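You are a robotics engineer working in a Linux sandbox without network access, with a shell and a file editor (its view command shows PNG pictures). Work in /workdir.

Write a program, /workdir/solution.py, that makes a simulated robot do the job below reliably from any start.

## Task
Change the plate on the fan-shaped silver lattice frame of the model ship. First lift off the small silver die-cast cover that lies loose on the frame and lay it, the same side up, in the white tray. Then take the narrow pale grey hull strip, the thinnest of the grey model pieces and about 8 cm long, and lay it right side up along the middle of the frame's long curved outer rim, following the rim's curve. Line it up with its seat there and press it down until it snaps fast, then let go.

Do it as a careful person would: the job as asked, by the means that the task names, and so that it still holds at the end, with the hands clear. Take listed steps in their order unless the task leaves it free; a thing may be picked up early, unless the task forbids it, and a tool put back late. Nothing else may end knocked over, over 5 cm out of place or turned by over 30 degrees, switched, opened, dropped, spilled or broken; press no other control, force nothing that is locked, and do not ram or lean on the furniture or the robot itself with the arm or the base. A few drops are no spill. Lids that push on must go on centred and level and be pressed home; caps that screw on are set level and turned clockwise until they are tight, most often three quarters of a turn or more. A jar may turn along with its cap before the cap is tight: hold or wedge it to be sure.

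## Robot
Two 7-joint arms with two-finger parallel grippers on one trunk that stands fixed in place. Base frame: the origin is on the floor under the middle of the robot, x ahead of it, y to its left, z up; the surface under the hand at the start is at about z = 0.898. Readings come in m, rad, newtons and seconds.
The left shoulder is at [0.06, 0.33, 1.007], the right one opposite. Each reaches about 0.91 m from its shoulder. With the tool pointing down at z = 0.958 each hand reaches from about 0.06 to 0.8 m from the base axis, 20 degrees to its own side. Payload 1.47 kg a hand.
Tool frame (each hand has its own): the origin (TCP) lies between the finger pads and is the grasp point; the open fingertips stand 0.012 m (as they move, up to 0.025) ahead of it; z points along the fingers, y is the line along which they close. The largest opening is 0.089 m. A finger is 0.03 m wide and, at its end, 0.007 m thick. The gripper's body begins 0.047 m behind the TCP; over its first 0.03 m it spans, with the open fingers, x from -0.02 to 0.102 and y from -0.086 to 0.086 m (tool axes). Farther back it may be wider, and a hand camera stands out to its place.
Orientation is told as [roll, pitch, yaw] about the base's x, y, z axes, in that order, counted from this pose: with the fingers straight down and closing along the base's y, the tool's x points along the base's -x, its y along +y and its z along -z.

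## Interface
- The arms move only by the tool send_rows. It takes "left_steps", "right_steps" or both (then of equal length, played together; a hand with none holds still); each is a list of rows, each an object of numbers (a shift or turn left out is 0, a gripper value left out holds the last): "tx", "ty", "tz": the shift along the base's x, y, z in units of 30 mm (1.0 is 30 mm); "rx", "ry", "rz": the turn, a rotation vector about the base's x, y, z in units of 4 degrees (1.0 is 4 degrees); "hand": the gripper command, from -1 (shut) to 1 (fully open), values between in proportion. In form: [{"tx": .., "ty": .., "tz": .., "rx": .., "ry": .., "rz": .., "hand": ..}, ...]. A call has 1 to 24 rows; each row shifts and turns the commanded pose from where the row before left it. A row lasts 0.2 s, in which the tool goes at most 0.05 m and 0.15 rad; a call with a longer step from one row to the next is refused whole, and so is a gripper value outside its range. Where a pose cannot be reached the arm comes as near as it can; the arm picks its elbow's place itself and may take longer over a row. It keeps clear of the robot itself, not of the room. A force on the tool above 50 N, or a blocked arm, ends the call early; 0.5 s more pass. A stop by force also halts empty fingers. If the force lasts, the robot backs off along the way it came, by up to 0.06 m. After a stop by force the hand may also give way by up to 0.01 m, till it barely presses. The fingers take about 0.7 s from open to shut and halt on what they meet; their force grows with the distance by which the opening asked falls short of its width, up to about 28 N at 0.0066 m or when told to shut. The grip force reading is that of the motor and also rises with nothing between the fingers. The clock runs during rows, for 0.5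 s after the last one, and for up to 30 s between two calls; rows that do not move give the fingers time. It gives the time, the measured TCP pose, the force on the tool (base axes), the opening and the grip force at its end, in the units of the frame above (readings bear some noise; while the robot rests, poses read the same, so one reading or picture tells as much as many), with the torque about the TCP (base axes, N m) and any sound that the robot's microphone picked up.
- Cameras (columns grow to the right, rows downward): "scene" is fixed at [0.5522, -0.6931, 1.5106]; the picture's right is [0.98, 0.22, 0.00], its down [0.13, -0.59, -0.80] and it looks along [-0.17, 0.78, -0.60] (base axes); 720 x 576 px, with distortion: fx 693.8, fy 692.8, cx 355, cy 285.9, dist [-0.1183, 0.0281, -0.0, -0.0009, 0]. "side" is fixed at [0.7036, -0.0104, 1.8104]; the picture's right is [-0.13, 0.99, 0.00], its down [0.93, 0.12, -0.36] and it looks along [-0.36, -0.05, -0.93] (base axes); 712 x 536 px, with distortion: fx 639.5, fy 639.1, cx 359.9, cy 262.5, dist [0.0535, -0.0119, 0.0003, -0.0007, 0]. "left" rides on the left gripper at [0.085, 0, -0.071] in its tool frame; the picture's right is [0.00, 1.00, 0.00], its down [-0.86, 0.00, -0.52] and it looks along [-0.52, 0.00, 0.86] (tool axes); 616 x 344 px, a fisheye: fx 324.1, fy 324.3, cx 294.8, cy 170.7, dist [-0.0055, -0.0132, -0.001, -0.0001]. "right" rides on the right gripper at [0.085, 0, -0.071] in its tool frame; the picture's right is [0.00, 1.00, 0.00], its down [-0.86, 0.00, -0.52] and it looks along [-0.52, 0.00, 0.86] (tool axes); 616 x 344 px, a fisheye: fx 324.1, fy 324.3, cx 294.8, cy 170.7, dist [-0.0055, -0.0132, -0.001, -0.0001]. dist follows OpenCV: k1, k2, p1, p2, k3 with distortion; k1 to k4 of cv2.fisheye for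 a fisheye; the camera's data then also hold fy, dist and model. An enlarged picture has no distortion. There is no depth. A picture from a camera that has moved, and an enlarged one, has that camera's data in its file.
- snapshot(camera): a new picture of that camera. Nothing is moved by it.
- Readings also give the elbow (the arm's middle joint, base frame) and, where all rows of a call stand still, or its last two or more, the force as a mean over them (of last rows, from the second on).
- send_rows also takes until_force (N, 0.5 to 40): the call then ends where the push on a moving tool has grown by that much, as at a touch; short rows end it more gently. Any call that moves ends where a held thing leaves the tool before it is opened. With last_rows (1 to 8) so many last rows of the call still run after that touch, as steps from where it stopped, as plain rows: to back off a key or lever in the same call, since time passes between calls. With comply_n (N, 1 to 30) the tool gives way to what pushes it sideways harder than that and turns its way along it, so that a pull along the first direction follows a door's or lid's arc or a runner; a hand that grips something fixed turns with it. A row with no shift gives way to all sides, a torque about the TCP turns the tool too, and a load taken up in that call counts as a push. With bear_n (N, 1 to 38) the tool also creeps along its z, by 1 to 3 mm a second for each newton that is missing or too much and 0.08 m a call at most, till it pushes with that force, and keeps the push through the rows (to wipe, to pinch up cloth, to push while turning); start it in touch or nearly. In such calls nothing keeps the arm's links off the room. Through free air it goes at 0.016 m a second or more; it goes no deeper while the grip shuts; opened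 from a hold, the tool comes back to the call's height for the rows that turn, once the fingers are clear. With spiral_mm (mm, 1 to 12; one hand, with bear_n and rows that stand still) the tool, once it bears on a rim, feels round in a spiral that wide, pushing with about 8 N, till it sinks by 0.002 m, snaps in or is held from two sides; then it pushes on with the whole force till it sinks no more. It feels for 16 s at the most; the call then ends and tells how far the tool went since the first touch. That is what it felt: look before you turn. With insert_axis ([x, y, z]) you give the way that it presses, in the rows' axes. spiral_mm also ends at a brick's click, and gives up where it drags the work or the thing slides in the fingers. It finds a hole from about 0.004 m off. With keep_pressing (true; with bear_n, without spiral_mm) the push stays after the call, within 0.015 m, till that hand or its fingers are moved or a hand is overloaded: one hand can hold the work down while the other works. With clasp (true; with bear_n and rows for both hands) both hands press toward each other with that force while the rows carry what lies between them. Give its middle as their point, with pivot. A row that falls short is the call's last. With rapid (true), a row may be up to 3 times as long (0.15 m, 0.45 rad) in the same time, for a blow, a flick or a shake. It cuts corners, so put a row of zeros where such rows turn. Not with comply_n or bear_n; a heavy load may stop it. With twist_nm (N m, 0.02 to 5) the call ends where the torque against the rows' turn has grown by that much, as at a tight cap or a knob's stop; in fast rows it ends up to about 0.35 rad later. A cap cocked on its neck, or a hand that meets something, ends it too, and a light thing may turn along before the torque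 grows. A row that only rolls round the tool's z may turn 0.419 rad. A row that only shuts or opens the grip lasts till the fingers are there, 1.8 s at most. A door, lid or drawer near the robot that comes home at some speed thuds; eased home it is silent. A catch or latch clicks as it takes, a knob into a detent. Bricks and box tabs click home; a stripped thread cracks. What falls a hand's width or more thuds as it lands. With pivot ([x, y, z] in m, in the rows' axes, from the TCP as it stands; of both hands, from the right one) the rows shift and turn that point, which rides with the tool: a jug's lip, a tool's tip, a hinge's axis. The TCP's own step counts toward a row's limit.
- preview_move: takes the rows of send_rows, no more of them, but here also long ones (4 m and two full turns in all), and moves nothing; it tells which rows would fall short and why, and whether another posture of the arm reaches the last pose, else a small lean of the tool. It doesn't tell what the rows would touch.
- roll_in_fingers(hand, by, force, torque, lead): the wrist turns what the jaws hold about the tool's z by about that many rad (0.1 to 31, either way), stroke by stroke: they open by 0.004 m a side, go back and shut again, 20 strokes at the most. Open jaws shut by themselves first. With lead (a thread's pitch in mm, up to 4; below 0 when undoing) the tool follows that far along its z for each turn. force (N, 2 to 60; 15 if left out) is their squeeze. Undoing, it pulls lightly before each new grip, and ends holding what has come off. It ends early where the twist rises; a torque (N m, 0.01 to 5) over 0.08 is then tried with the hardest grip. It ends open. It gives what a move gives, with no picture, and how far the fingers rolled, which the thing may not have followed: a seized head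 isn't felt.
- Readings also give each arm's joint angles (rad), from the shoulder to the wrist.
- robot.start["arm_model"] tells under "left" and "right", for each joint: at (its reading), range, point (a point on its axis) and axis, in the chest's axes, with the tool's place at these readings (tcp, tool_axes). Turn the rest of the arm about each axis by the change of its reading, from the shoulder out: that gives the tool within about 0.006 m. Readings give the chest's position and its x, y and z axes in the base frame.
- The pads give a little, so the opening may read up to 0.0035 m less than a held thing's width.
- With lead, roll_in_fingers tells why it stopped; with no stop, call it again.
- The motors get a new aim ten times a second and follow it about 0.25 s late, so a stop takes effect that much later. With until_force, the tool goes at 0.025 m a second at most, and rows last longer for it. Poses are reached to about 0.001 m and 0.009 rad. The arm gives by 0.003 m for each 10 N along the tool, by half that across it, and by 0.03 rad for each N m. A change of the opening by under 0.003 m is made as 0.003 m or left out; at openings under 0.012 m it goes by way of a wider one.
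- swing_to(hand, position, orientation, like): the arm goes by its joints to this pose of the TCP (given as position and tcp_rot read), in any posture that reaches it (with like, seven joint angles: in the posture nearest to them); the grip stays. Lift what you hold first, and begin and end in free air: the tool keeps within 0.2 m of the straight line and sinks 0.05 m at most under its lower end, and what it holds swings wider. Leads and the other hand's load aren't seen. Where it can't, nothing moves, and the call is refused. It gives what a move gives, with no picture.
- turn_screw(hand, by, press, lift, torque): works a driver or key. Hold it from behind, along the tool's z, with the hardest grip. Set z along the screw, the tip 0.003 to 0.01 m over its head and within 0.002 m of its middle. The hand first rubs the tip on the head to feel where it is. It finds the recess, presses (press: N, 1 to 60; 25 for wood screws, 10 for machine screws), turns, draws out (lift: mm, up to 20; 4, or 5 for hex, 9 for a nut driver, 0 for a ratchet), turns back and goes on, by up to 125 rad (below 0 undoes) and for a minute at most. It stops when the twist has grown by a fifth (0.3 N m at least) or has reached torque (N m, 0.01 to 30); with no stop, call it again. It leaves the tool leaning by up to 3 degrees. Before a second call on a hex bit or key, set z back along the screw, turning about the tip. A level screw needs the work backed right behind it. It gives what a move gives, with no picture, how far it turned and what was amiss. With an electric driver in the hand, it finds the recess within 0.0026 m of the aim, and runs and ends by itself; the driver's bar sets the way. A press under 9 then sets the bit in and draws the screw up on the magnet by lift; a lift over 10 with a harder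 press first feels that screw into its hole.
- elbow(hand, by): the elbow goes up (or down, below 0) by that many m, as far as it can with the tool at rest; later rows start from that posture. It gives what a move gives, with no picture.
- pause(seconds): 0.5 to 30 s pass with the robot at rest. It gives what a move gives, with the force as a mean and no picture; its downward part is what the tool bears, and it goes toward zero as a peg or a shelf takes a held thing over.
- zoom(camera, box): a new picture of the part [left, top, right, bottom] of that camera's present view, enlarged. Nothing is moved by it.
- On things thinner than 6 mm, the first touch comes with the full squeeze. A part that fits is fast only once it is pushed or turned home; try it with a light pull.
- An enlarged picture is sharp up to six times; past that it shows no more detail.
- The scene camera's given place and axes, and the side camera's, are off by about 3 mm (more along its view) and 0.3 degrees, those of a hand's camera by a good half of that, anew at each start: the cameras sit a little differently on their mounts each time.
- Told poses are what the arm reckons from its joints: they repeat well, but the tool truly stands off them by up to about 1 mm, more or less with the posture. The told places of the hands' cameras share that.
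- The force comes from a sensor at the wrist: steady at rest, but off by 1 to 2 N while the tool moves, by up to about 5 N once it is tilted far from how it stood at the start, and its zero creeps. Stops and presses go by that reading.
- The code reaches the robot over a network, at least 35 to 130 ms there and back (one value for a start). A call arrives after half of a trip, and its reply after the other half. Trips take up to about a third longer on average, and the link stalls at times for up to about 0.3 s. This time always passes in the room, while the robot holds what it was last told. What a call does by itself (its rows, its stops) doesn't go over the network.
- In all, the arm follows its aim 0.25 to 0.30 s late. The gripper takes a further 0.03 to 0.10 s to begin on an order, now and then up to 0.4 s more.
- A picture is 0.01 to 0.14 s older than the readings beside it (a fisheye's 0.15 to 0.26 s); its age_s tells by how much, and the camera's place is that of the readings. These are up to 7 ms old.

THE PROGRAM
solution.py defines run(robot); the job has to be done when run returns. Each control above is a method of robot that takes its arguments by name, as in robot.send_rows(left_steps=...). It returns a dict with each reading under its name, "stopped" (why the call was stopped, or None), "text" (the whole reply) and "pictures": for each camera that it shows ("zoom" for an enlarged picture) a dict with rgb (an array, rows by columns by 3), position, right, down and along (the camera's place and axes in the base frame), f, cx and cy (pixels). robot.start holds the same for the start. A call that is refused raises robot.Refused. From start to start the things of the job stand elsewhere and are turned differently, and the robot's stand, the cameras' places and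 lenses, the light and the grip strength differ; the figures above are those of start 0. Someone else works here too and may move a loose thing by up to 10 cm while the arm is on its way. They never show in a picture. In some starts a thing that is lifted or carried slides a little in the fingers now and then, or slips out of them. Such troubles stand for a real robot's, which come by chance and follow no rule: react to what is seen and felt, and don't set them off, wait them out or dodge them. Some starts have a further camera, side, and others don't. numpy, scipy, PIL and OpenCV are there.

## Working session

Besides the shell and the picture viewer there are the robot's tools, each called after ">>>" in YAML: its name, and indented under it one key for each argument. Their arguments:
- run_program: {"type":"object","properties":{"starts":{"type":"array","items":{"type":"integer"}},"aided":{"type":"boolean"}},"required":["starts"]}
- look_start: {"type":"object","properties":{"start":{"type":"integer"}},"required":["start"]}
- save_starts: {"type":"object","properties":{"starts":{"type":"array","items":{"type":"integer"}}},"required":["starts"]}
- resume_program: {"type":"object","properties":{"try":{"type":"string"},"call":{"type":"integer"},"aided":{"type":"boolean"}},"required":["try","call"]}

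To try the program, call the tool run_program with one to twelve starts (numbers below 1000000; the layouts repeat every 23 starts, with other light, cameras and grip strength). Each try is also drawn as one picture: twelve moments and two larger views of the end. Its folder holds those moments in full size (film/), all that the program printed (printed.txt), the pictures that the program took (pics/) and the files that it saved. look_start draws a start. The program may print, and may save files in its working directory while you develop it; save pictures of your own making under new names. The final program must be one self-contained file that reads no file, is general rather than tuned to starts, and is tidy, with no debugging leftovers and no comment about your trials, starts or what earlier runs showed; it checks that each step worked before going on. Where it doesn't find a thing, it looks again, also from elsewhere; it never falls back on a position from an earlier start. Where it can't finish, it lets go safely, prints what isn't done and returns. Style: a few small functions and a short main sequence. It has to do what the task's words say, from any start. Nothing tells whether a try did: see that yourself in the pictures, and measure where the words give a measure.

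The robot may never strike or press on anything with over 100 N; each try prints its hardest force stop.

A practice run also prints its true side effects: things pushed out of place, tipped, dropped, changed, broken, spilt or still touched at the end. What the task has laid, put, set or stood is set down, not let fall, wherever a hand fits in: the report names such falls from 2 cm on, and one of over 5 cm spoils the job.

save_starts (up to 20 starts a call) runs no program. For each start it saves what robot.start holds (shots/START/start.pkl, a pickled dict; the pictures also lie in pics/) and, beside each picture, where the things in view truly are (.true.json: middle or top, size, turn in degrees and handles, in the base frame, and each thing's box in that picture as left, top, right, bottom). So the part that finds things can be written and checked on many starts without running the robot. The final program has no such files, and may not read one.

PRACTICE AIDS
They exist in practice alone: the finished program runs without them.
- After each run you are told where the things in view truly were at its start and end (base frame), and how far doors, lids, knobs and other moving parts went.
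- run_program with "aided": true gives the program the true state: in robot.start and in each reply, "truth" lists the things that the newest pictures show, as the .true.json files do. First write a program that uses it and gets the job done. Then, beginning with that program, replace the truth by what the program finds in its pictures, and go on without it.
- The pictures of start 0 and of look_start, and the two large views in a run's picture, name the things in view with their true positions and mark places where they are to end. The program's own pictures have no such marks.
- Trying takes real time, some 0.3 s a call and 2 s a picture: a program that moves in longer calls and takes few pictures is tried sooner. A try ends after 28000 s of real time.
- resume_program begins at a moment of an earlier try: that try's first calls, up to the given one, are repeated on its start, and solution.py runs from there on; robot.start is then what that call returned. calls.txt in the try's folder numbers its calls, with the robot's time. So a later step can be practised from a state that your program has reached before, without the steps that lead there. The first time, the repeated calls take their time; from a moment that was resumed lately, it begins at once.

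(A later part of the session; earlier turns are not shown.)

```bash
cd /workdir && cat src/b_arm.py src/c_task.py
```

```text
# ---------------------------------------------------------------- the robot

class Unfinished(Exception):
    """The job can't be carried on."""


class Missed(Exception):
    """The fingers don't have the thing, or no longer have it."""


class Arm:
    """One arm. Its pose is the TCP's, counted from the fingers pointing down and closing along y."""

    def __init__(self, robot, side, pictures):
        self.robot, self.side, self.pictures, self.reply = robot, side, pictures, robot.start
        self.sign = 1 if side == "left" else -1
        self.mid_yaw = 2.4 * self.sign
        self.shoulder = np.add(robot.start["chest position"], robot.start["arm_model"][side]["point"][0])
        self.first_pose, self.heard, self.held_width, self.taken_at = self.pose, "", None, None

    @property
    def pose(self):
        pose = pose_at(self.reply[f"{self.side}_position"])
        pose[:3, :3] = Rotation.from_euler("xyz", self.reply[f"{self.side}_tcp_rot"]).as_matrix()
        return pose

    @property
    def z(self):
        return self.pose[2, 3]

    @property
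    def opening(self):
        return self.reply[f"{self.side}_opening"]

    @property
    def snapped(self):
        """Whether a snap was heard, and no pop of the part coming off again after it."""
        return self.heard.rfind("snap") > self.heard.rfind("pop")

    def stretch(self, pose):
        return np.linalg.norm(pose[:2, 3] - self.shoulder[:2])

    def grip_pose(self, pose, turn=0.0):
        """The upright pose that grips a thing across its width and leaves the wrist room for a later turn."""
        def effort(yaw):
            yaw = wrap(yaw, self.mid_yaw)
            strain = max(abs(yaw - self.mid_yaw), abs(wrap(yaw + turn - self.mid_yaw)))
            return abs(yaw - wrap(yaw_of(self.pose), self.mid_yaw)) + 10 * (strain > 2.8)
        return pose_at(pose[:3, 3], min(yaw_of(pose) + np.pi / 2, yaw_of(pose) - np.pi / 2, key=effort))

    def leaning(self, pose):
        """Tips an upright pose about the fingertips, as far as the arm needs in order to reach it."""
        outward = np.append(pose[:2, 3] - self.shoulder[:2], 0) / self.stretch(pose)
        lean = np.clip((self.stretch(pose) - UPRIGHT_REACH) / 0.24, 0, 0.45)
        tips = pose @ shifted(z=-FINGER_LENGTH)
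        tips[:3, :3] = Rotation.from_rotvec(lean * np.cross(outward, (0, 0, 1))).as_matrix() @ tips[:3, :3]
        return shifted(z=40 * MM * lean) @ tips @ shifted(z=FINGER_LENGTH)

    def send(self, rows, **options):
        self.pictures.clear()
        self.reply = self.robot.send_rows(**{f"{self.side}_steps": rows}, **options)
        self.heard += str(self.reply.get("heard", ""))
        if self.held_width and abs(self.opening - self.held_width) > 2 * MM:
            raise Missed
        return self.reply["stopped"]

    def open(self, width, held_width=None):
        self.held_width = held_width
        self.send([{"hand": float(2 * width / FULL_OPENING - 1)}])

    def grip(self, width, squeeze):
        """Shuts on a thing of this width. From here on, any move raises Missed if it isn't in the fingers."""
        self.open(width - squeeze, width)
        self.taken_at = self.pose

    def move(self, target, step=40 * MM, **options):
        """Goes straight to a pose, turning the wrist within its range. Returns why it stopped, if it did."""
        ends = self.pose, target
        yaws = [wrap(yaw_of(end), self.mid_yaw) for end in ends]
        leans = [Rotation.from_matrix((end @ pose_at((0, 0, 0), -yaw))[:3, :3]).as_rotvec()
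                 for end, yaw in zip(ends, yaws)]
        shift = target[:3, 3] - ends[0][:3, 3]
        angle = abs(yaws[1] - yaws[0]) + np.linalg.norm(leans[1] - leans[0])
        count = 1 + int(max(np.linalg.norm(shift) / step, angle / 0.14))
        path = (Rotation.from_rotvec(np.linspace(*leans, count + 1))
                * Rotation.from_euler("z", np.linspace(*yaws, count + 1)))
        rows = [dict(zip(("tx", "ty", "tz", "rx", "ry", "rz"), map(float, [*shift / count / 0.03, *turn / 4])))
                for turn in (path[1:] * path[:-1].inv()).as_rotvec(degrees=True)]
        for first in range(0, count, 24):
            if self.send(rows[first:first + 24], **options):
                break
        return self.reply["stopped"]

    def rise(self, z, step=40 * MM):
        if self.z < z - 1 * MM:
            self.move(at_height(self.pose, z), step)

    def hover(self, pose, height):
        """Goes to where the hand's camera looks at an upright pose's place, the TCP this far over the table."""
        self.rise(TABLE_Z + 0.07)
        low = self.leaning(at_height(pose, TABLE_Z + FINGER_LENGTH))
        self.move(low @ shifted(z=height - FINGER_LENGTH))

    def touch_down(self, tips_z=TABLE_Z - 10 * MM):
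        """Sinks till it meets something, twice over to be sure, at most till the fingertips are at tips_z."""
        last = np.inf
        while last - self.z > 0.7 * MM and self.z > tips_z + FINGER_LENGTH + 0.7 * MM:
            last, drop = self.z, min(self.z - FINGER_LENGTH - tips_z, 24 * MM)
            count = int(np.ceil(0.99 * drop / MM))
            self.send([{"tz": float(-drop / count / 0.03)}] * count, until_force=2.5)

    def let_go(self):
        """Opens the fingers a little and draws them straight up."""
        self.open(self.opening + 9 * MM)
        self.rise(self.z + 15 * MM, 5 * MM)
        self.rise(TABLE_Z + 0.085)

    def put_back(self):
        """Sets what it holds down where the hand took it."""
        self.move(at_height(self.taken_at, max(self.z, self.taken_at[2, 3] + 15 * MM)), 20 * MM)
        self.touch_down()
        self.let_go()

    def park(self):
        home = pose_at((0.33, 0.45 * self.sign, TABLE_Z + 0.27))
        if distance(self.pose, home) > 0.01:
            self.rise(TABLE_Z + 0.15)
            self.move(home)

    def zoom(self, pose):
        """An enlarged picture of a place, from the hand's camera."""
        view = self.robot.start["pictures"][self.side]
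        centre = project(view, (self.first_pose @ np.linalg.inv(self.pose) @ pose)[:3, 3])
        half = np.array([130, 65])
        centre = np.clip(centre, half, view["rgb"].shape[1::-1] - half)
        box = [int(edge) for edge in (*centre - half, *centre + half)]
        return self.robot.zoom(camera=self.side, box=box)["pictures"]["zoom"]


class Bench:
    """The two arms and the cameras, and the ways of finding things with them."""

    def __init__(self, robot):
        self.robot, self.pictures = robot, dict(robot.start["pictures"])
        self.arms = [Arm(robot, side, self.pictures) for side in ("left", "right")]

    def look(self, camera):
        """The camera's present picture; it is taken anew after any move."""
        if camera not in self.pictures:
            self.pictures[camera] = self.robot.snapshot(camera=camera)["pictures"][camera]
        return self.pictures[camera]

    def nearer_arm(self, *poses):
        """The arm that best reaches all of these poses; the other one is moved out of its way."""
        near, far = sorted(self.arms, key=lambda arm: max(map(arm.stretch, poses)))
        far.park()
        return near

    def search(self, shape):
        """The shape's pose from the camera that shows it best, or None."""
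        finds = [find(self.look(camera), shape) for camera in self.robot.start["pictures"]]
        pose, score = max(finds, key=lambda found: found[1])
        return level(pose) if score > 0.65 else None

    def locate(self, shape):
        """Searches for the shape, if need be again with the arms out of the way and from other places."""
        pose, places = self.search(shape), [None, (0.4, 0.05), (0.55, -0.1), (0.4, 0.25), (0.3, -0.15)]
        while pose is None:
            if not places:
                raise Unfinished(f"the {shape.name} is nowhere to be seen")
            for arm in self.arms:
                arm.park()
            if place := places.pop(0):
                view = pose_at((*place, TABLE_Z + 0.22))
                self.nearer_arm(view).move(view)
            pose = self.search(shape)
        return pose

    def inspect(self, arm, shape, pose, turn=0.0):
        """Hovers over a thing and measures it from close by, following it if it has been moved.

        Returns its pose, or None if it isn't in view.
        """
        for _ in range(4):
            arm.hover(arm.grip_pose(pose, turn), 0.058)
            seen, score = find(arm.zoom(pose), shape, pose[:2, 3], 0.075)
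            if score > 0.45 and distance(seen, pose) < 12 * MM:
                return seen
            if score <= 0.45:
                seen, score = find(self.look(arm.side), shape, pose[:2, 3], 0.17)
            if score <= 0.45:
                return None
            pose = seen
        return None


# ---------------------------------------------------------------- the cover

def spot_cover(bench, arm, tray, place, height):
    """Looks down on a place from this height. Returns the cover's pose near it, or None."""
    arm.hover(place, height)
    picture = bench.look(arm.side)
    seen, share = fit(picture, TRAY, tray, 20 * MM, lift=3 * MM, tilt=0.005)
    return find_cover(picture, seen if share > 0.4 else tray, place)


def locate_cover(bench, arm, tray, place):
    """Looks for the cover at a place and, failing that, round about it."""
    arm.rise(TABLE_Z + 0.085)
    arm.open(FULL_OPENING)
    for x, y in ((0, 0), (0.08, 0), (-0.08, 0), (0, 0.08), (0, -0.08)):
        cover = spot_cover(bench, arm, tray, shifted(x, y) @ level(place), 0.16)
        if cover is not None:
            return cover
    raise Unfinished("the cover is nowhere to be seen")


def lies_in_tray(cover, tray):
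    ends = np.array([(cover @ shifted(y=end))[:3, 3] for end in (-40 * MM, 40 * MM)])
    return inside_tray(tray, ends).min() > 6 * MM


def pick_cover(bench, arm, tray, cover):
    """Checks the cover's place from close by and grips it by its long sides."""
    arm.open(42 * MM)
    cover = spot_cover(bench, arm, tray, arm.grip_pose(cover), 0.09)
    if cover is None:
        raise Missed
    hand = arm.leaning(at_height(arm.grip_pose(cover), TABLE_Z + TRAY.height + FINGER_LENGTH + 4 * MM))
    arm.move(at_height(hand, hand[2, 3] + 20 * MM))
    arm.move(hand, 10 * MM)
    arm.touch_down()
    arm.rise(arm.z + 3.5 * MM)
    arm.grip(COVER_WIDTH, COVER_WIDTH)


def lay_in_tray(bench, arm, tray):
    """Carries the cover to the tray, end first, and sets it on the floor; or puts it back if the tray has gone."""
    z = arm.z + COVER_LIFT
    arm.rise(z, 8 * MM)
    aside = pose_at(arm.pose[:3, 3], yaw_of(arm.grip_pose(tray @ QUARTER_TURN)))
    arm.move(aside)
    arm.move(arm.leaning(pose_at((*tray[:2, 3], z), yaw_of(aside))), 25 * MM)
    seen, share = fit(bench.look(arm.side), TRAY, tray, 20 * MM, lift=3 * MM, tilt=0.005)
    if share > 0.5:
        arm.move(arm.leaning(at_height(arm.grip_pose(seen), z)))
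        arm.touch_down()
        arm.let_go()
    else:
        arm.move(aside, 25 * MM)
        arm.put_back()


def move_cover(bench):
    place = bench.locate(FRAME) @ shifted(x=-0.07)
    for _ in range(8):
        tray = bench.locate(TRAY)
        arm = bench.nearer_arm(place, tray)
        cover = locate_cover(bench, arm, tray, arm.grip_pose(place))
        if lies_in_tray(cover, tray):
            return
        try:
            pick_cover(bench, arm, tray, cover)
            lay_in_tray(bench, arm, tray)
        except Missed:
            arm.let_go()
        place = arm.pose @ QUARTER_TURN
    raise Unfinished("the cover is not in the tray")


# ---------------------------------------------------------------- the strip

def pick_strip(bench, arm, strip, frame):
    """Grips the strip by its long edges, with the fingertips on the table. Returns its pose in the hand."""
    arm.open(24 * MM)
    strip = bench.inspect(arm, STRIP, strip, yaw_of(frame) - yaw_of(strip))
    if strip is None:
        raise Missed
    hand = arm.grip_pose(strip @ shifted(x=-2 * MM), yaw_of(frame) - yaw_of(strip))
    arm.move(at_height(hand, TABLE_Z + FINGER_LENGTH + 12 * MM), 10 * MM)
    arm.touch_down()
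    arm.send([{"tz": -0.6 * MM / 0.03}])
    arm.grip(STRIP_WIDTH, 3.7 * MM)
    return np.linalg.inv(arm.pose) @ strip


def sight_seat(bench, arm, frame, held):
    """Holds the strip over a dark cell beside its seat and measures both in one picture.

    Returns the frame's pose and the strip's pose in the hand, or None if either can't be seen.
    """
    for _ in range(4):
        view = level(frame @ shifted(x=-27 * MM) @ SEAT @ np.linalg.inv(held))
        arm.rise(CARRY_Z, 4 * MM)
        arm.move(at_height(view, CARRY_Z), 20 * MM)
        seen, share = fit(bench.look(arm.side), FRAME, frame, 20 * MM, lift=4 * MM, tilt=0.005)
        if share > 0.5 and distance(seen, frame) < 6 * MM:
            picture = arm.zoom(arm.pose @ held)
            frame, _ = fit(picture, FRAME, seen, 1.5 * MM, lift=0.1 * MM, tilt=0.001)
            strip, share = fit(picture, STRIP, arm.pose @ held, 6 * MM, lift=2 * MM, tilt=0.003)
            return (frame, np.linalg.inv(arm.pose) @ strip) if share > 0.4 else None
        frame = seen if share > 0.5 else bench.search(FRAME)
        if frame is None:
            return None
    return None


def press_home(arm, goal):
    """Lowers the strip onto its seat and presses, feeling round for the holes if it doesn't snap in."""
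    arm.move(at_height(goal, goal[2, 3] + 7 * MM), 10 * MM)
    arm.move(at_height(goal, goal[2, 3] + 4.5 * MM))
    arm.touch_down(goal[2, 3] - FINGER_LENGTH - 4 * MM)
    arm.send([{}] * 4, bear_n=8 if arm.snapped else 14)
    if not arm.snapped:
        arm.send([{}] * 2, bear_n=14, spiral_mm=2)


def strip_on_seat(bench, arm, frame):
    """Whether the hand's camera shows the strip lying where its seat is."""
    frame, _ = fit(bench.look(arm.side), FRAME, frame, 12 * MM, lift=2 * MM, tilt=0.005)
    strip, share = fit(arm.zoom(frame @ SEAT), STRIP, frame @ SEAT, 1.5 * MM)
    return share > 0.3 and distance(strip, frame @ SEAT) < 1.5 * MM


def seat_strip(bench, arm, frame, held):
    """Snaps the held strip onto the rim and lets go, or else puts it back. Tells whether it sits fast."""
    arm.heard = ""
    for _ in range(4):
        sighted = sight_seat(bench, arm, frame, held)
        if sighted is None:
            break
        frame, held = sighted
        press_home(arm, level(frame @ SEAT @ np.linalg.inv(held)))
        if arm.snapped:
            arm.let_go()
            return arm.snapped and strip_on_seat(bench, arm, frame)
    arm.rise(CARRY_Z, 4 * MM)
    arm.put_back()
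    return False


def mount_strip(bench):
    for _ in range(5):
        strip, frame = bench.locate(STRIP), bench.locate(FRAME)
        arm = bench.nearer_arm(strip, frame)
        try:
            if seat_strip(bench, arm, frame, pick_strip(bench, arm, strip, frame)):
                return
        except Missed:
            arm.let_go()
            arm.open(FULL_OPENING)
            arm.hover(level(arm.pose), 0.12)
        if arm.snapped:
            break
    raise Unfinished("the strip is not fast on the rim")


def run(robot):
    bench = Bench(robot)
    try:
        move_cover(bench)
        mount_strip(bench)
    except Unfinished as trouble:
        print("Not done:", trouble)
    for arm in bench.arms:
        arm.park()
```

```bash
cd /workdir && cat dev/tail.py dev/lg.sh dev/view.py dev/seatstats.py; ls dev runs
```

```text
# ======================================================== dev logging
import sys as _sys
def _fmt(p):
    return 'None' if p is None else '(%.1f %.1f %.1f | %.2f %.2f %.2f)' % (*(p[:3,3]*1000), *Rotation.from_matrix(p[:3,:3]).as_euler('xyz',degrees=True))
_N=[0]; _SEEN={}
class _Spy:
    def __init__(s, r): s.r=r; s.start=r.start; s.Refused=r.Refused; s.tr(r.start)
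    def tr(s, r):
        for t in r.get('truth', []):
            if t['name'] in ('narrow hull strip','die-cast hull cover','metal ship frame','parts tray'):
                v=(t.get('centre',t.get('top')),t.get('yaw'),t.get('tilt'))
                if t['name']=='parts tray': v=(v[0][:2],v[1])
                if _SEEN.get(t['name'])!=v: _SEEN[t['name']]=v; print('      TRUE',t['name'],v)
    def __getattr__(s, name):
        def call(**kw):
            r=getattr(s.r,name)(**kw); _N[0]+=1
            who=[f.f_code.co_name for f in (_sys._getframe(i) for i in range(1,4))]
            if name=='send_rows':
                side='left' if 'left_steps' in kw else 'right'
                o={k:v for k,v in kw.items() if not k.endswith('_steps')}
                print('%3d %5.1f %s %s n=%d %s p=%s rot=%s F=%s op=%.1f g=%.0f %s %s'%(_N[0],r['clock'],side[0].upper(),'<'.join(who[1:]),len(kw[side+'_steps']),o or '',
                    np.round(np.array(r[side+'_position'])*1000,1).tolist(),np.round(np.degrees(r[side+'_tcp_rot']),1).tolist(),r[side+'_contact_force'],r[side+'_opening']*1000,r[side+'_grip_force'],
                    ('STOP '+r['stopped'].split('): ')[-1][:(14 if 'changed by as much' in r['stopped'] else 120)]) if r['stopped'] else '',{k:v for k,v in r.items() if 'heard' in k or 'went' in k or 'short' in k} or ''))
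            else: print('%3d %s %s'%(_N[0],name,kw))
            s.tr(r)
            return r
        return call
_fit,_find,_run=fit,find,run
def fit(picture, shape, guess, *a, **k):
    r=_fit(picture, shape, guess, *a, **k)
    if _sys._getframe(1).f_code.co_name not in ('find','<genexpr>','<listcomp>'): print('      fit',shape.name,_fmt(guess),'->',_fmt(r[0]),'%.2f'%r[1])
    return r
def find(picture, shape, *a, **k):
    r=_find(picture, shape, *a, **k); print('      find',shape.name,_fmt(r[0]),'%.2f'%r[1]); return r
_find_cover,_bm=find_cover,best_matches
def best_matches(grid,shape,match):
    r=_bm(grid,shape,match); _SEEN['bm']=r; return r
def find_cover(*a):
    r=_find_cover(*a); print('      find_cover',_fmt(r),['%.2f@%.0f,%.0f'%(s,*(p[:2,3]*1000)) for p,s in _SEEN['bm'][:3]]); return r
def run(robot):
    import io, contextlib, traceback
    buf=io.StringIO()
    try:
        with contextlib.redirect_stdout(buf): _run(_Spy(robot))
    finally:
        open('log.txt','w').write(buf.getvalue())
        for l in buf.getvalue().splitlines():
            if l.startswith('Not done'): print(l)
        print('slips',buf.getvalue().count('left the tool'))
#!/bin/sh
# compact log
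sed -e 's/send<//' -e 's/  */ /g' -e 's/die-cast hull //; s/narrow hull //; s/metal ship //; s/parts //' -e "s/{'until_force': 2.5}//" -e 's/the force on t//' -e 's/, /,/g' runs/$1/log.txt | cut -c1-220
import json,sys,glob,os
exec(open('/workdir/src/main.py').read())
def load(p):
    c=json.load(open(p.replace('.png','.json')))
    for k in ['position','right','down','along','dist']:
        if k in c: c[k]=np.array(c[k])
    c['rgb']=cv2.imread(p)[...,::-1].copy(); return c
def fmt(p):
    return 'None' if p is None else '(%.2f %.2f %.2f | %.2f %.2f %.2f)' % (*(p[:3,3]*1000), *Rotation.from_matrix(p[:3,:3]).as_euler('xyz',degrees=True))
def draw(pic,*pairs,scale=1):
    im=cv2.resize(pic['rgb'][...,::-1].copy(),None,fx=scale,fy=scale,interpolation=cv2.INTER_CUBIC)
    for shape,pose in pairs:
        if pose is None: continue
        P=shape.points@pose[:3,:3].T+pose[:3,3]; N=shape.normals@pose[:3,:3].T
        pixel=np.linalg.norm(pose[:3,3]-pic['position'])/pic['f']; fin=max(1e-3,2.5*pixel)
        off,clear,seen=edge_offsets(pic,P,N,fin,0.7*pixel)
        for (u,v),o,c in zip(project(pic,P),off,clear):
            if abs(u)<5000 and abs(v)<5000: cv2.circle(im,(int(((u+.5)*scale-.5)*16),int(((v+.5)*scale-.5)*16)),16,(0,255,0) if c and abs(o)<0.3*fin else (0,0,255),-1,cv2.LINE_AA,4)
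    return im
def sheet(out,ims,cols):
    H=max(i.shape[0] for i in ims); W=max(i.shape[1] for i in ims); rows=(len(ims)+cols-1)//cols
    M=np.zeros((rows*H,cols*W,3),np.uint8)
    for k,i in enumerate(ims): M[k//cols*H:k//cols*H+i.shape[0],k%cols*W:k%cols*W+i.shape[1]]=i
    cv2.imwrite(out,M)
exec(open('/workdir/dev/view.py').read())
import re,ast
def P(s):
    v=[float(x) for x in s.replace('|',' ').split()]; p=pose_at(np.array(v[:3])/1000); p[:3,:3]=Rotation.from_euler('xyz',v[3:],degrees=True).as_matrix(); return p
def parse(run):
    ev=[]
    for l in open(f'runs/{run}/log.txt'):
        m=re.match(r'\s*(\d+)\s+(\S+) ([LR]) (\S+) n=\d+ (.*?) ?p=(\[.*?\]) rot=(\[.*?\]) F=(\[.*?\]) op=(\S+)',l)
        if m: ev.append(dict(k='move',n=int(m[1]),side=m[3],who=m[4],opt=m[5],pose=P(' '.join(map(str,ast.literal_eval(m[6])+ast.literal_eval(m[7])))),F=ast.literal_eval(m[8]),op=float(m[9]),snap="'snap" in l.split('op=')[1],pop='pop' in l)); continue
        m=re.match(r'\s*fit (\w+) \((.*?)\) -> \((.*?)\) (\S+)',l)
        if m: ev.append(dict(k='fit',name=m[1],guess=P(m[2]),pose=P(m[3]),share=float(m[4]))); continue
        m=re.match(r'\s*(\d+) (zoom|snapshot)',l)
        if m: ev.append(dict(k=m[2],n=int(m[1])))
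    return ev
if __name__=='__main__':
  for run in sys.argv[1:]:
    ev=parse(run); hand=None; goal=None
    for i,e in enumerate(ev):
        if e['k']=='move':
            if 9<e['op']<11 and (hand is None or not 9<hop<11): gz=e['pose'][2,3]
            hand=e['pose']; hop=e['op']
            if goal is not None and ('touch_down' in e['who'] or 'press' in e['who'].split('<')[0] or 'let_go' in e['who'] and e['who'].startswith('open')):
                d=(np.linalg.inv(level(fr))@(hand@held))[:3,3]*1000
                print('     %-12s strip in frame %5.2f %5.2f yaw %5.2f  dz %.1f F %s %s'%(e['who'].split('<')[0],d[0],d[1],np.degrees(yaw_of(hand@held)-yaw_of(fr)),(hand[2,3]-gz)*1000,e['F'],'SNAP' if e['snap'] else ''))
                if e['who'].startswith('open') : goal=None
        if e['k']=='fit' and e['name']=='frame': fr0=e['pose']
        if e['k']=='fit' and e['name']=='strip' and 9<hop<11:
            fr=fr0; held=np.linalg.inv(hand)@e['pose']; goal=1
            print(run,side if (side:=[x for x in ev[:i] if x['k']=='move'][-1]['side']) else '','fit height - known height %.2f'%(1000*(e['pose'][2,3]-fr[2,3]-(hand[2,3]-gz))+5.7))
dev:
base.py
cal.pkl
cal2.pkl
calib.py
calib2.py
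coverset.py
e1.py
e2.py
e3.py
e4.py
e5.py
e6.py
lg.sh
seatstats.py
t_blob.py
t_blob2.py
t_blob3.py
t_blob4.py
t_cover.py
t_outline.py
t_search.py
t_trans.py
tail.py
tools.py
view.py
x_drop.py

runs:
002_start0
003_start0
004_start0
005_start0
006_start0
007_start0
008_start0
009_start0
010_start0
011_start0
012_start0
013_start0
014_start0
015_start1
015_start2
015_start3
015_start4
016_start1
016_start2
016_start3
016_start5
016_start6
016_start7
017_start0
017_start2
017_start5
018_start0
018_start2
018_start5
019_start1
019_start6
019_start7
019_start8
019_start9
```

```bash
cd /workdir && dev/lg.sh 019_start1 | sed -n '1,400p' | awk '/find strip/{f=1} f' | cut -c1-200 | head -150
```

```text
 find strip (456.0 201.9 902.1 | -0.03 0.02 -0.24) 0.98
 35 snapshot {'camera': 'right'}
 find strip (547.1 69.4 901.5 | 0.01 -0.01 21.87) 0.73
 find strip (447.4 -50.7 899.2 | 0.00 -0.01 -90.95) 0.53
 36 snapshot {'camera': 'side'}
 find strip (842.0 -18.1 901.3 | 0.00 -0.00 -159.59) 0.73
 find frame (577.3 -47.4 910.2 | -0.25 0.02 -0.14) 0.84
 find frame (567.8 -54.8 906.6 | 0.03 -0.00 -0.00) 0.85
 find frame (572.8 -49.9 907.3 | -0.08 -0.24 -0.01) 0.79
 find frame (572.3 -53.4 908.2 | -0.02 0.04 -0.06) 0.32
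 37 67.5 L open n=1 p=[675.3,12.2,1063.2] rot=[-11.5,5.6,88.9] F=[0.3,-0.2,0.2] op=23.5 g=0 
 38 70.6 L move n=8 p=[457.0,201.9,956.2] rot=[0.0,0.0,90.0] F=[0.6,-0.3,-0.3] op=23.5 g=0 
 39 zoom {'camera': 'left','box': [164,122,424,252]}
 find strip (449.1 202.0 900.1 | 0.06 -0.01 -0.10) 0.91
 40 72.0 L move n=3 p=[446.9,201.3,935.5] rot=[0.0,-0.1,89.7] F=[0.1,-0.1,0.4] op=23.5 g=0 
 41 75.5 L touch_down n=23  p=[447.5,201.2,922.4] rot=[0.1,-0.1,89.4] F=[0.3,-0.5,0.4] op=23.5 g=0 STOP  
 42 76.6 L touch_down n=10  p=[447.6,201.4,922.4] rot=[0.1,0.0,89.5] F=[0.0,-0.3,0.6] op=23.5 g=0 STOP  
 43 77.5 L pick_strip n=1 p=[447.8,201.3,922.4] rot=[0.0,-0.1,89.4] F=[-0.7,0.2,2.3] op=23.5 g=0 
 44 78.9 L open n=1 p=[447.1,200.9,922.3] rot=[0.0,0.0,89.4] F=[-0.3,-0.1,3.2] op=9.5 g=18 
 TRUE strip ([0.448,0.198,0.899],-92.0,0)
 45 81.3 L move n=5 p=[446.4,201.9,941.2] rot=[0.0,0.0,89.5] F=[0.0,0.0,0.1] op=9.5 g=19 
 TRUE strip ([0.447,0.199,0.918],-92.0,0)
 46 84.7 L move n=14 p=[535.9,-54.5,942.4] rot=[0.1,-0.1,89.5] F=[0.4,-0.5,0.0] op=9.5 g=19 
 TRUE strip ([0.536,-0.058,0.919],-92.0,0)
 47 snapshot {'camera': 'left'}
 fit frame (567.8 -54.8 906.6 | 0.00 0.00 -0.00) -> (570.4 -49.8 905.7 | 0.08 -0.06 0.00) 0.63
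 48 zoom {'camera': 'left','box': [157,171,417,301]}
 fit frame (570.4 -49.8 905.7 | 0.08 -0.06 0.00) -> (570.3 -49.3 905.7 | 0.07 -0.06 0.05) 0.36
 fit strip (537.8 -53.4 920.2 | 0.17 0.10 0.01) -> (536.1 -54.8 920.0 | 0.19 0.10 -1.81) 0.60
 49 86.5 L move n=4 p=[567.9,-47.7,938.2] rot=[0.0,-0.1,91.2] F=[0.2,-0.5,-0.6] op=9.5 g=18 
 TRUE strip ([0.568,-0.051,0.915],-90.0,0)
 50 87.3 L move n=1 p=[566.8,-47.0,935.6] rot=[0.0,-0.1,91.6] F=[-0.1,-0.2,-0.2] op=9.5 g=18 
 TRUE frame ([0.481,-0.049,0.903],-89.0,0)
 TRUE strip ([0.567,-0.05,0.912],-89.0,0)
 51 89.1 L touch_down n=9  p=[566.9,-46.9,933.4] rot=[0.1,0.0,91.6] F=[0.2,-0.4,0.7] op=9.5 g=18 STOP  
 TRUE strip ([0.567,-0.05,0.91],-90.0,0)
 52 90.4 L touch_down n=7  p=[566.9,-47.0,933.4] rot=[0.1,0.0,91.6] F=[0.6,-0.2,1.0] op=9.5 g=19 STOP  
 TRUE strip ([0.567,-0.05,0.91],-89.0,0)
 53 91.8 L press_home n=4 {'bear_n': 14} p=[567.1,-47.0,933.2] rot=[-0.2,0.1,91.6] F=[-5.5,2.8,14.9] op=9.5 g=18 
 TRUE strip ([0.568,-0.05,0.91],-89.0,0)
 54 108.7 L press_home n=2 {'bear_n': 14,'spiral_mm': 2} p=[566.1,-46.5,932.4] rot=[-0.4,0.6,91.1] F=[0.5,-1.6,7.6] op=9.5 g=18 {'the left tool went since the first touch': [-0.0011,0.0005,-0.0007]}
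 TRUE frame ([0.481,-0.05,0.903],-89.0,0)
 TRUE strip ([0.567,-0.05,0.91],-90.0,0)
 55 109.9 L move n=3 p=[564.3,-45.4,935.7] rot=[0.1,0.4,91.6] F=[-0.1,-0.2,0.2] op=9.5 g=19 
 TRUE frame ([0.48,-0.049,0.903],-88.0,0)
 TRUE strip ([0.565,-0.049,0.913],-89.0,0)
 56 111.0 L move n=2 p=[541.3,-47.4,942.1] rot=[-0.2,-0.2,91.2] F=[0.1,-0.2,-0.1] op=9.5 g=19 
 TRUE strip ([0.542,-0.05,0.919],-90.0,1)
 57 snapshot {'camera': 'left'}
 fit frame (570.3 -49.3 905.7 | 0.07 -0.06 0.05) -> (568.6 -46.6 906.1 | 0.11 -0.05 1.58) 0.63
 58 zoom {'camera': 'left','box': [161,168,421,298]}
 fit frame (568.6 -46.6 906.1 | 0.11 -0.05 1.58) -> (568.4 -45.9 906.1 | 0.11 -0.07 1.74) 0.32
 fit strip (541.6 -47.6 919.7 | 0.32 -0.24 -0.15) -> (541.9 -46.6 920.6 | 0.34 -0.25 0.13) 0.61
 59 112.6 L move n=3 p=[565.4,-44.3,938.0] rot=[0.0,0.2,93.0] F=[0.1,-0.4,-0.2] op=9.5 g=19 
 TRUE strip ([0.566,-0.047,0.915],-88.0,1)
 60 113.4 L move n=1 p=[564.8,-45.1,935.2] rot=[0.4,-0.1,92.5] F=[0.1,0.1,-0.1] op=9.5 g=18 
 TRUE strip ([0.565,-0.048,0.912],-89.0,1)
 61 114.9 L touch_down n=9  p=[565.1,-45.1,933.1] rot=[0.4,-0.1,92.4] F=[-0.1,-0.2,0.1] op=9.5 g=19 STOP  
 TRUE strip ([0.566,-0.048,0.91],-89.0,1)
 62 116.2 L touch_down n=7  p=[565.1,-45.0,932.9] rot=[0.4,0.0,92.4] F=[0.2,-0.2,0.3] op=9.5 g=19 STOP  
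 63 117.6 L press_home n=4 {'bear_n': 14} p=[565.5,-45.1,932.6] rot=[0.1,0.2,92.4] F=[-3.4,1.0,14.1] op=9.5 g=18 
 TRUE strip ([0.566,-0.049,0.91],-89.0,0)
 64 134.5 L press_home n=2 {'bear_n': 14,'spiral_mm': 2} p=[566.5,-46.0,932.2] rot=[-0.1,0.1,91.3] F=[0.3,0.1,8.2] op=9.5 g=19 {'the left tool went since the first touch': [0.0011,-0.0009,-0.0003]}
 TRUE frame ([0.481,-0.049,0.903],-89.0,0)
 TRUE strip ([0.567,-0.049,0.91],-90.0,0)
 65 135.7 L move n=3 p=[565.4,-45.6,936.3] rot=[0.2,-0.1,92.7] F=[0.2,0.1,-0.2] op=9.5 g=18 
 TRUE frame ([0.48,-0.049,0.903],-88.0,0)
 TRUE strip ([0.566,-0.049,0.914],-88.0,0)
 66 136.7 L move n=2 p=[537.8,-45.7,942.5] rot=[0.1,0.0,92.7] F=[-0.1,0.2,-0.2] op=9.5 g=19 
 TRUE strip ([0.538,-0.049,0.92],-88.0,0)
 67 snapshot {'camera': 'left'}
 fit frame (568.4 -45.9 906.1 | 0.11 -0.07 1.74) -> (567.8 -46.0 905.4 | 0.22 0.04 1.55) 0.64
 68 zoom {'camera': 'left','box': [161,171,421,301]}
 fit frame (567.8 -46.0 905.4 | 0.22 0.04 1.55) -> (568.7 -45.7 905.5 | 0.22 0.05 1.56) 0.34
 fit strip (538.2 -45.0 921.0 | 0.11 0.09 1.68) -> (538.3 -45.7 921.7 | 0.13 0.09 1.48) 0.60
 69 138.3 L move n=3 p=[566.3,-43.6,935.5] rot=[0.0,0.0,92.7] F=[0.3,0.0,0.1] op=9.5 g=18 
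 TRUE strip ([0.567,-0.047,0.913],-88.0,0)
 70 139.2 L move n=1 p=[565.4,-44.6,933.8] rot=[-0.1,0.0,92.7] F=[0.1,0.3,-0.1] op=9.5 g=18 
 TRUE strip ([0.566,-0.048,0.911],-88.0,0)
 71 140.6 L touch_down n=9  p=[565.8,-44.4,932.4] rot=[-0.1,0.0,92.7] F=[0.3,0.4,1.0] op=9.5 g=19 STOP  
 TRUE strip ([0.566,-0.048,0.91],-88.0,0)
 72 141.9 L touch_down n=8  p=[565.9,-44.5,932.4] rot=[-0.1,0.0,92.7] F=[0.1,0.5,1.2] op=9.5 g=19 STOP  
 73 143.4 L press_home n=4 {'bear_n': 14} p=[566.0,-44.6,932.1] rot=[-0.4,0.2,92.7] F=[-3.1,2.1,13.5] op=9.5 g=18 
 TRUE strip ([0.567,-0.048,0.91],-88.0,1)
 74 160.2 L press_home n=2 {'bear_n': 14,'spiral_mm': 2} p=[567.8,-45.0,931.7] rot=[-0.4,0.1,91.8] F=[0.2,1.3,7.6] op=9.5 g=18 {'the left tool went since the first touch': [0.0018,-0.0004,-0.0006]}
 TRUE frame ([0.482,-0.05,0.903],-87.0,0)
 TRUE strip ([0.569,-0.048,0.91],-89.0,0)
 75 161.4 L move n=3 p=[566.8,-45.2,935.5] rot=[-0.4,0.1,92.8] F=[0.2,-0.1,-0.3] op=9.5 g=18 
 TRUE strip ([0.567,-0.048,0.914],-88.0,0)
 76 162.5 L move n=2 p=[538.7,-44.5,942.0] rot=[0.0,-0.1,92.9] F=[0.4,0.4,-0.3] op=9.5 g=18 
 TRUE strip ([0.539,-0.047,0.92],-88.0,0)
 77 snapshot {'camera': 'left'}
 TRUE strip ([0.539,-0.048,0.92],-88.0,0)
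 fit frame (568.7 -45.7 905.5 | 0.22 0.05 1.56) -> (570.6 -45.3 905.5 | 0.23 0.07 2.78) 0.64
 78 zoom {'camera': 'left','box': [161,171,421,301]}
 fit frame (570.6 -45.3 905.5 | 0.23 0.07 2.78) -> (570.3 -45.4 905.5 | 0.23 0.08 2.77) 0.36
 fit strip (539.2 -44.5 921.2 | 0.24 -0.02 1.65) -> (539.2 -44.6 921.9 | 0.28 -0.03 1.76) 0.64
 79 164.0 L move n=3 p=[566.4,-43.8,936.1] rot=[0.3,0.2,93.9] F=[0.0,0.2,0.0] op=9.5 g=18 
 TRUE strip ([0.567,-0.047,0.914],-87.0,1)
 80 164.8 L move n=1 p=[567.2,-44.3,933.0] rot=[0.0,-0.3,93.8] F=[0.3,-0.6,0.2] op=9.5 g=18 
 TRUE strip ([0.568,-0.047,0.911],-87.0,1)
 81 166.4 L touch_down n=9  p=[567.3,-43.9,931.9] rot=[0.1,-0.2,93.9] F=[-0.2,-0.2,0.7] op=9.5 g=19 STOP  
 TRUE strip ([0.568,-0.047,0.91],-87.0,0)
 82 167.7 L touch_down n=8  p=[567.4,-44.0,931.8] rot=[0.1,-0.2,93.9] F=[-0.3,0.2,0.7] op=9.5 g=18 STOP  
 83 169.1 L press_home n=4 {'bear_n': 14} p=[567.7,-44.2,931.5] rot=[-0.1,0.1,93.8] F=[-3.3,1.7,13.5] op=9.5 g=18 
 TRUE strip ([0.569,-0.047,0.91],-87.0,0)
 84 185.9 L press_home n=2 {'bear_n': 14,'spiral_mm': 2} p=[568.7,-42.3,931.5] rot=[0.0,0.0,93.8] F=[-2.9,2.8,10.7] op=9.5 g=18 {'the left tool went since the first touch': [0.0008,0.0017,0.0]}
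 TRUE frame ([0.483,-0.053,0.903],-84.0,0)
 TRUE strip ([0.569,-0.046,0.91],-87.0,1)
 85 187.2 L move n=3 p=[568.2,-42.7,934.5] rot=[0.1,-0.1,95.3] F=[0.2,0.0,-0.1] op=9.5 g=18 
 TRUE strip ([0.569,-0.046,0.913],-86.0,1)
 86 190.7 L move n=14 p=[446.7,200.3,937.4] rot=[-0.1,0.1,89.1] F=[0.7,-0.1,0.0] op=9.5 g=18 
 TRUE strip ([0.448,0.197,0.916],-92.0,2)
 87 194.6 L touch_down n=24  p=[446.9,200.5,922.5] rot=[0.0,0.1,89.1] F=[0.2,-0.1,0.5] op=9.5 g=18 STOP  
 TRUE strip ([0.447,0.197,0.901],-92.0,2)
 88 195.8 L touch_down n=10  p=[447.0,200.5,922.5] rot=[0.0,0.1,89.1] F=[0.0,0.2,0.4] op=9.5 g=18 STOP  
 TRUE strip ([0.448,0.197,0.901],-92.0,2)
 89 196.9 L open n=1 p=[447.0,200.5,922.7] rot=[0.0,0.1,89.1] F=[0.3,0.5,0.6] op=18.7 g=0 
 TRUE strip ([0.447,0.197,0.899],-92.0,0)
 90 198.3 L move n=4 p=[446.2,200.2,937.1] rot=[-0.1,0.1,89.1] F=[0.1,0.5,0.1] op=18.7 g=0 
 91 199.3 L move n=2 p=[446.0,200.6,983.8] rot=[-0.1,0.1,89.1] F=[0.3,0.5,0.1] op=18.7 g=0 
 92 snapshot {'camera': 'scene'}
 find strip (454.5 201.1 902.3 | -0.04 0.02 -2.28) 0.94
 93 snapshot {'camera': 'right'}
 find strip (536.2 72.0 901.8 | 0.01 -0.03 27.27) 0.71
 94 snapshot {'camera': 'left'}
 find strip (447.8 200.7 900.5 | -0.03 -0.00 -2.13) 0.92
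 95 snapshot {'camera': 'side'}
 find strip (839.6 -2.3 901.3 | -0.00 0.00 18.71) 0.61
 find frame (578.3 -41.6 909.9 | -0.28 0.04 5.58) 0.72
 find frame (568.9 -48.6 906.6 | 0.06 -0.01 5.70) 0.83
 find frame None 0.00
 find frame (573.5 -47.0 908.6 | -0.06 0.03 5.62) 0.86
 96 210.4 L open n=1 p=[446.1,200.5,983.5] rot=[0.0,0.1,89.1] F=[0.0,0.6,0.2] op=24.1 g=0 
 97 211.2 L move n=1 p=[455.1,201.6,956.5] rot=[-0.1,-0.1,87.8] F=[0.1,0.3,0.1] op=24.1 g=0 
 98 zoom {'camera': 'left','box': [164,121,424,251]}
 find strip (447.2 200.4 900.0 | 0.06 -0.01 -2.20) 0.88
 99 212.7 L move n=3 p=[444.5,199.7,934.3] rot=[-0.2,-0.1,87.8] F=[0.1,0.3,-0.1] op=24.1 g=0 
100 216.1 L touch_down n=22  p=[445.5,199.6,922.6] rot=[-0.1,-0.1,87.8] F=[0.0,0.0,0.6] op=24.1 g=0 STOP  
101 217.3 L touch_down n=10  p=[445.5,199.6,922.6] rot=[-0.1,-0.1,87.8] F=[-0.2,0.1,0.7] op=24.1 g=0 STOP  
102 218.2 L pick_strip n=1 p=[445.6,199.6,922.5] rot=[-0.1,0.0,87.8] F=[0.0,0.1,2.8] op=24.1 g=0 
103 219.4 L open n=1 p=[445.4,199.6,922.4] rot=[0.0,0.0,87.8] F=[-0.6,0.3,3.2] op=9.5 g=19 
 TRUE strip ([0.446,0.198,0.899],-93.0,1)
104 221.0 L move n=5 p=[445.1,200.5,941.8] rot=[0.0,0.0,87.8] F=[0.1,0.3,0.1] op=9.5 g=19 
 TRUE strip ([0.446,0.198,0.918],-93.0,1)
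105 224.2 L move n=14 p=[535.9,-36.1,940.5] rot=[0.1,-0.4,95.0] F=[-0.6,0.1,0.2] op=6.1 g=0 STOP the held thing left the tool; the commanded pose is now the measured one 
 TRUE strip ([0.52,0.02,0.907],-88.0,16)
106 225.2 L open n=1 p=[536.0,-36.5,940.6] rot=[0.1,-0.4,95.1] F=[-0.2,0.1,-0.4] op=15.3 g=0 
107 226.6 L move n=4 p=[535.9,-36.2,955.8] rot=[0.0,-0.4,95.1] F=[-0.1,0.2,0.2] op=15.3 g=0 
108 227.4 L move n=1 p=[535.6,-36.0,983.0] rot=[0.1,-0.4,95.1] F=[-0.1,-0.2,0.2] op=15.3 g=0 
```

```bash
cd /workdir && ls runs/019_start1 runs/019_start1/pics | head -100; cat runs/019_start1/printed.txt | head -30
```

```text
runs/019_start1:
calls.txt
film
film.png
log.txt
pics
printed.txt
solution.py

runs/019_start1/pics:
000_left.json
000_left.png
000_right.json
000_right.png
000_scene.json
000_scene.png
000_side.json
000_side.png
005_right.json
005_right.png
009_right.json
009_right.png
021_right.json
021_right.png
032_scene.json
032_scene.png
033_right.json
033_right.png
034_left.json
034_left.png
035_side.json
035_side.png
041_left.json
041_left.png
042_scene.json
042_scene.png
043_right.json
043_right.png
044_side.json
044_side.png
048_zoom.json
048_zoom.png
058_left.json
058_left.png
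059_zoom.json
059_zoom.png
071_left.json
071_left.png
072_zoom.json
072_zoom.png
083_left.json
083_left.png
084_zoom.json
084_zoom.png
095_left.json
095_left.png
096_zoom.json
096_zoom.png
113_scene.json
113_scene.png
114_right.json
114_right.png
115_left.json
115_left.png
116_side.json
116_side.png
120_zoom.json
120_zoom.png
134_scene.json
134_scene.png
135_right.json
135_right.png
136_left.json
136_left.png
137_side.json
137_side.png
143_zoom.json
143_zoom.png
154_scene.json
154_scene.png
155_right.json
155_right.png
156_left.json
156_left.png
157_side.json
157_side.png
160_zoom.json
160_zoom.png
169_right.json
169_right.png
170_zoom.json
170_zoom.png
180_scene.json
180_scene.png
181_right.json
181_right.png
182_left.json
182_left.png
183_side.json
183_side.png
Not done: the strip is not fast on the rim
slips 1
```

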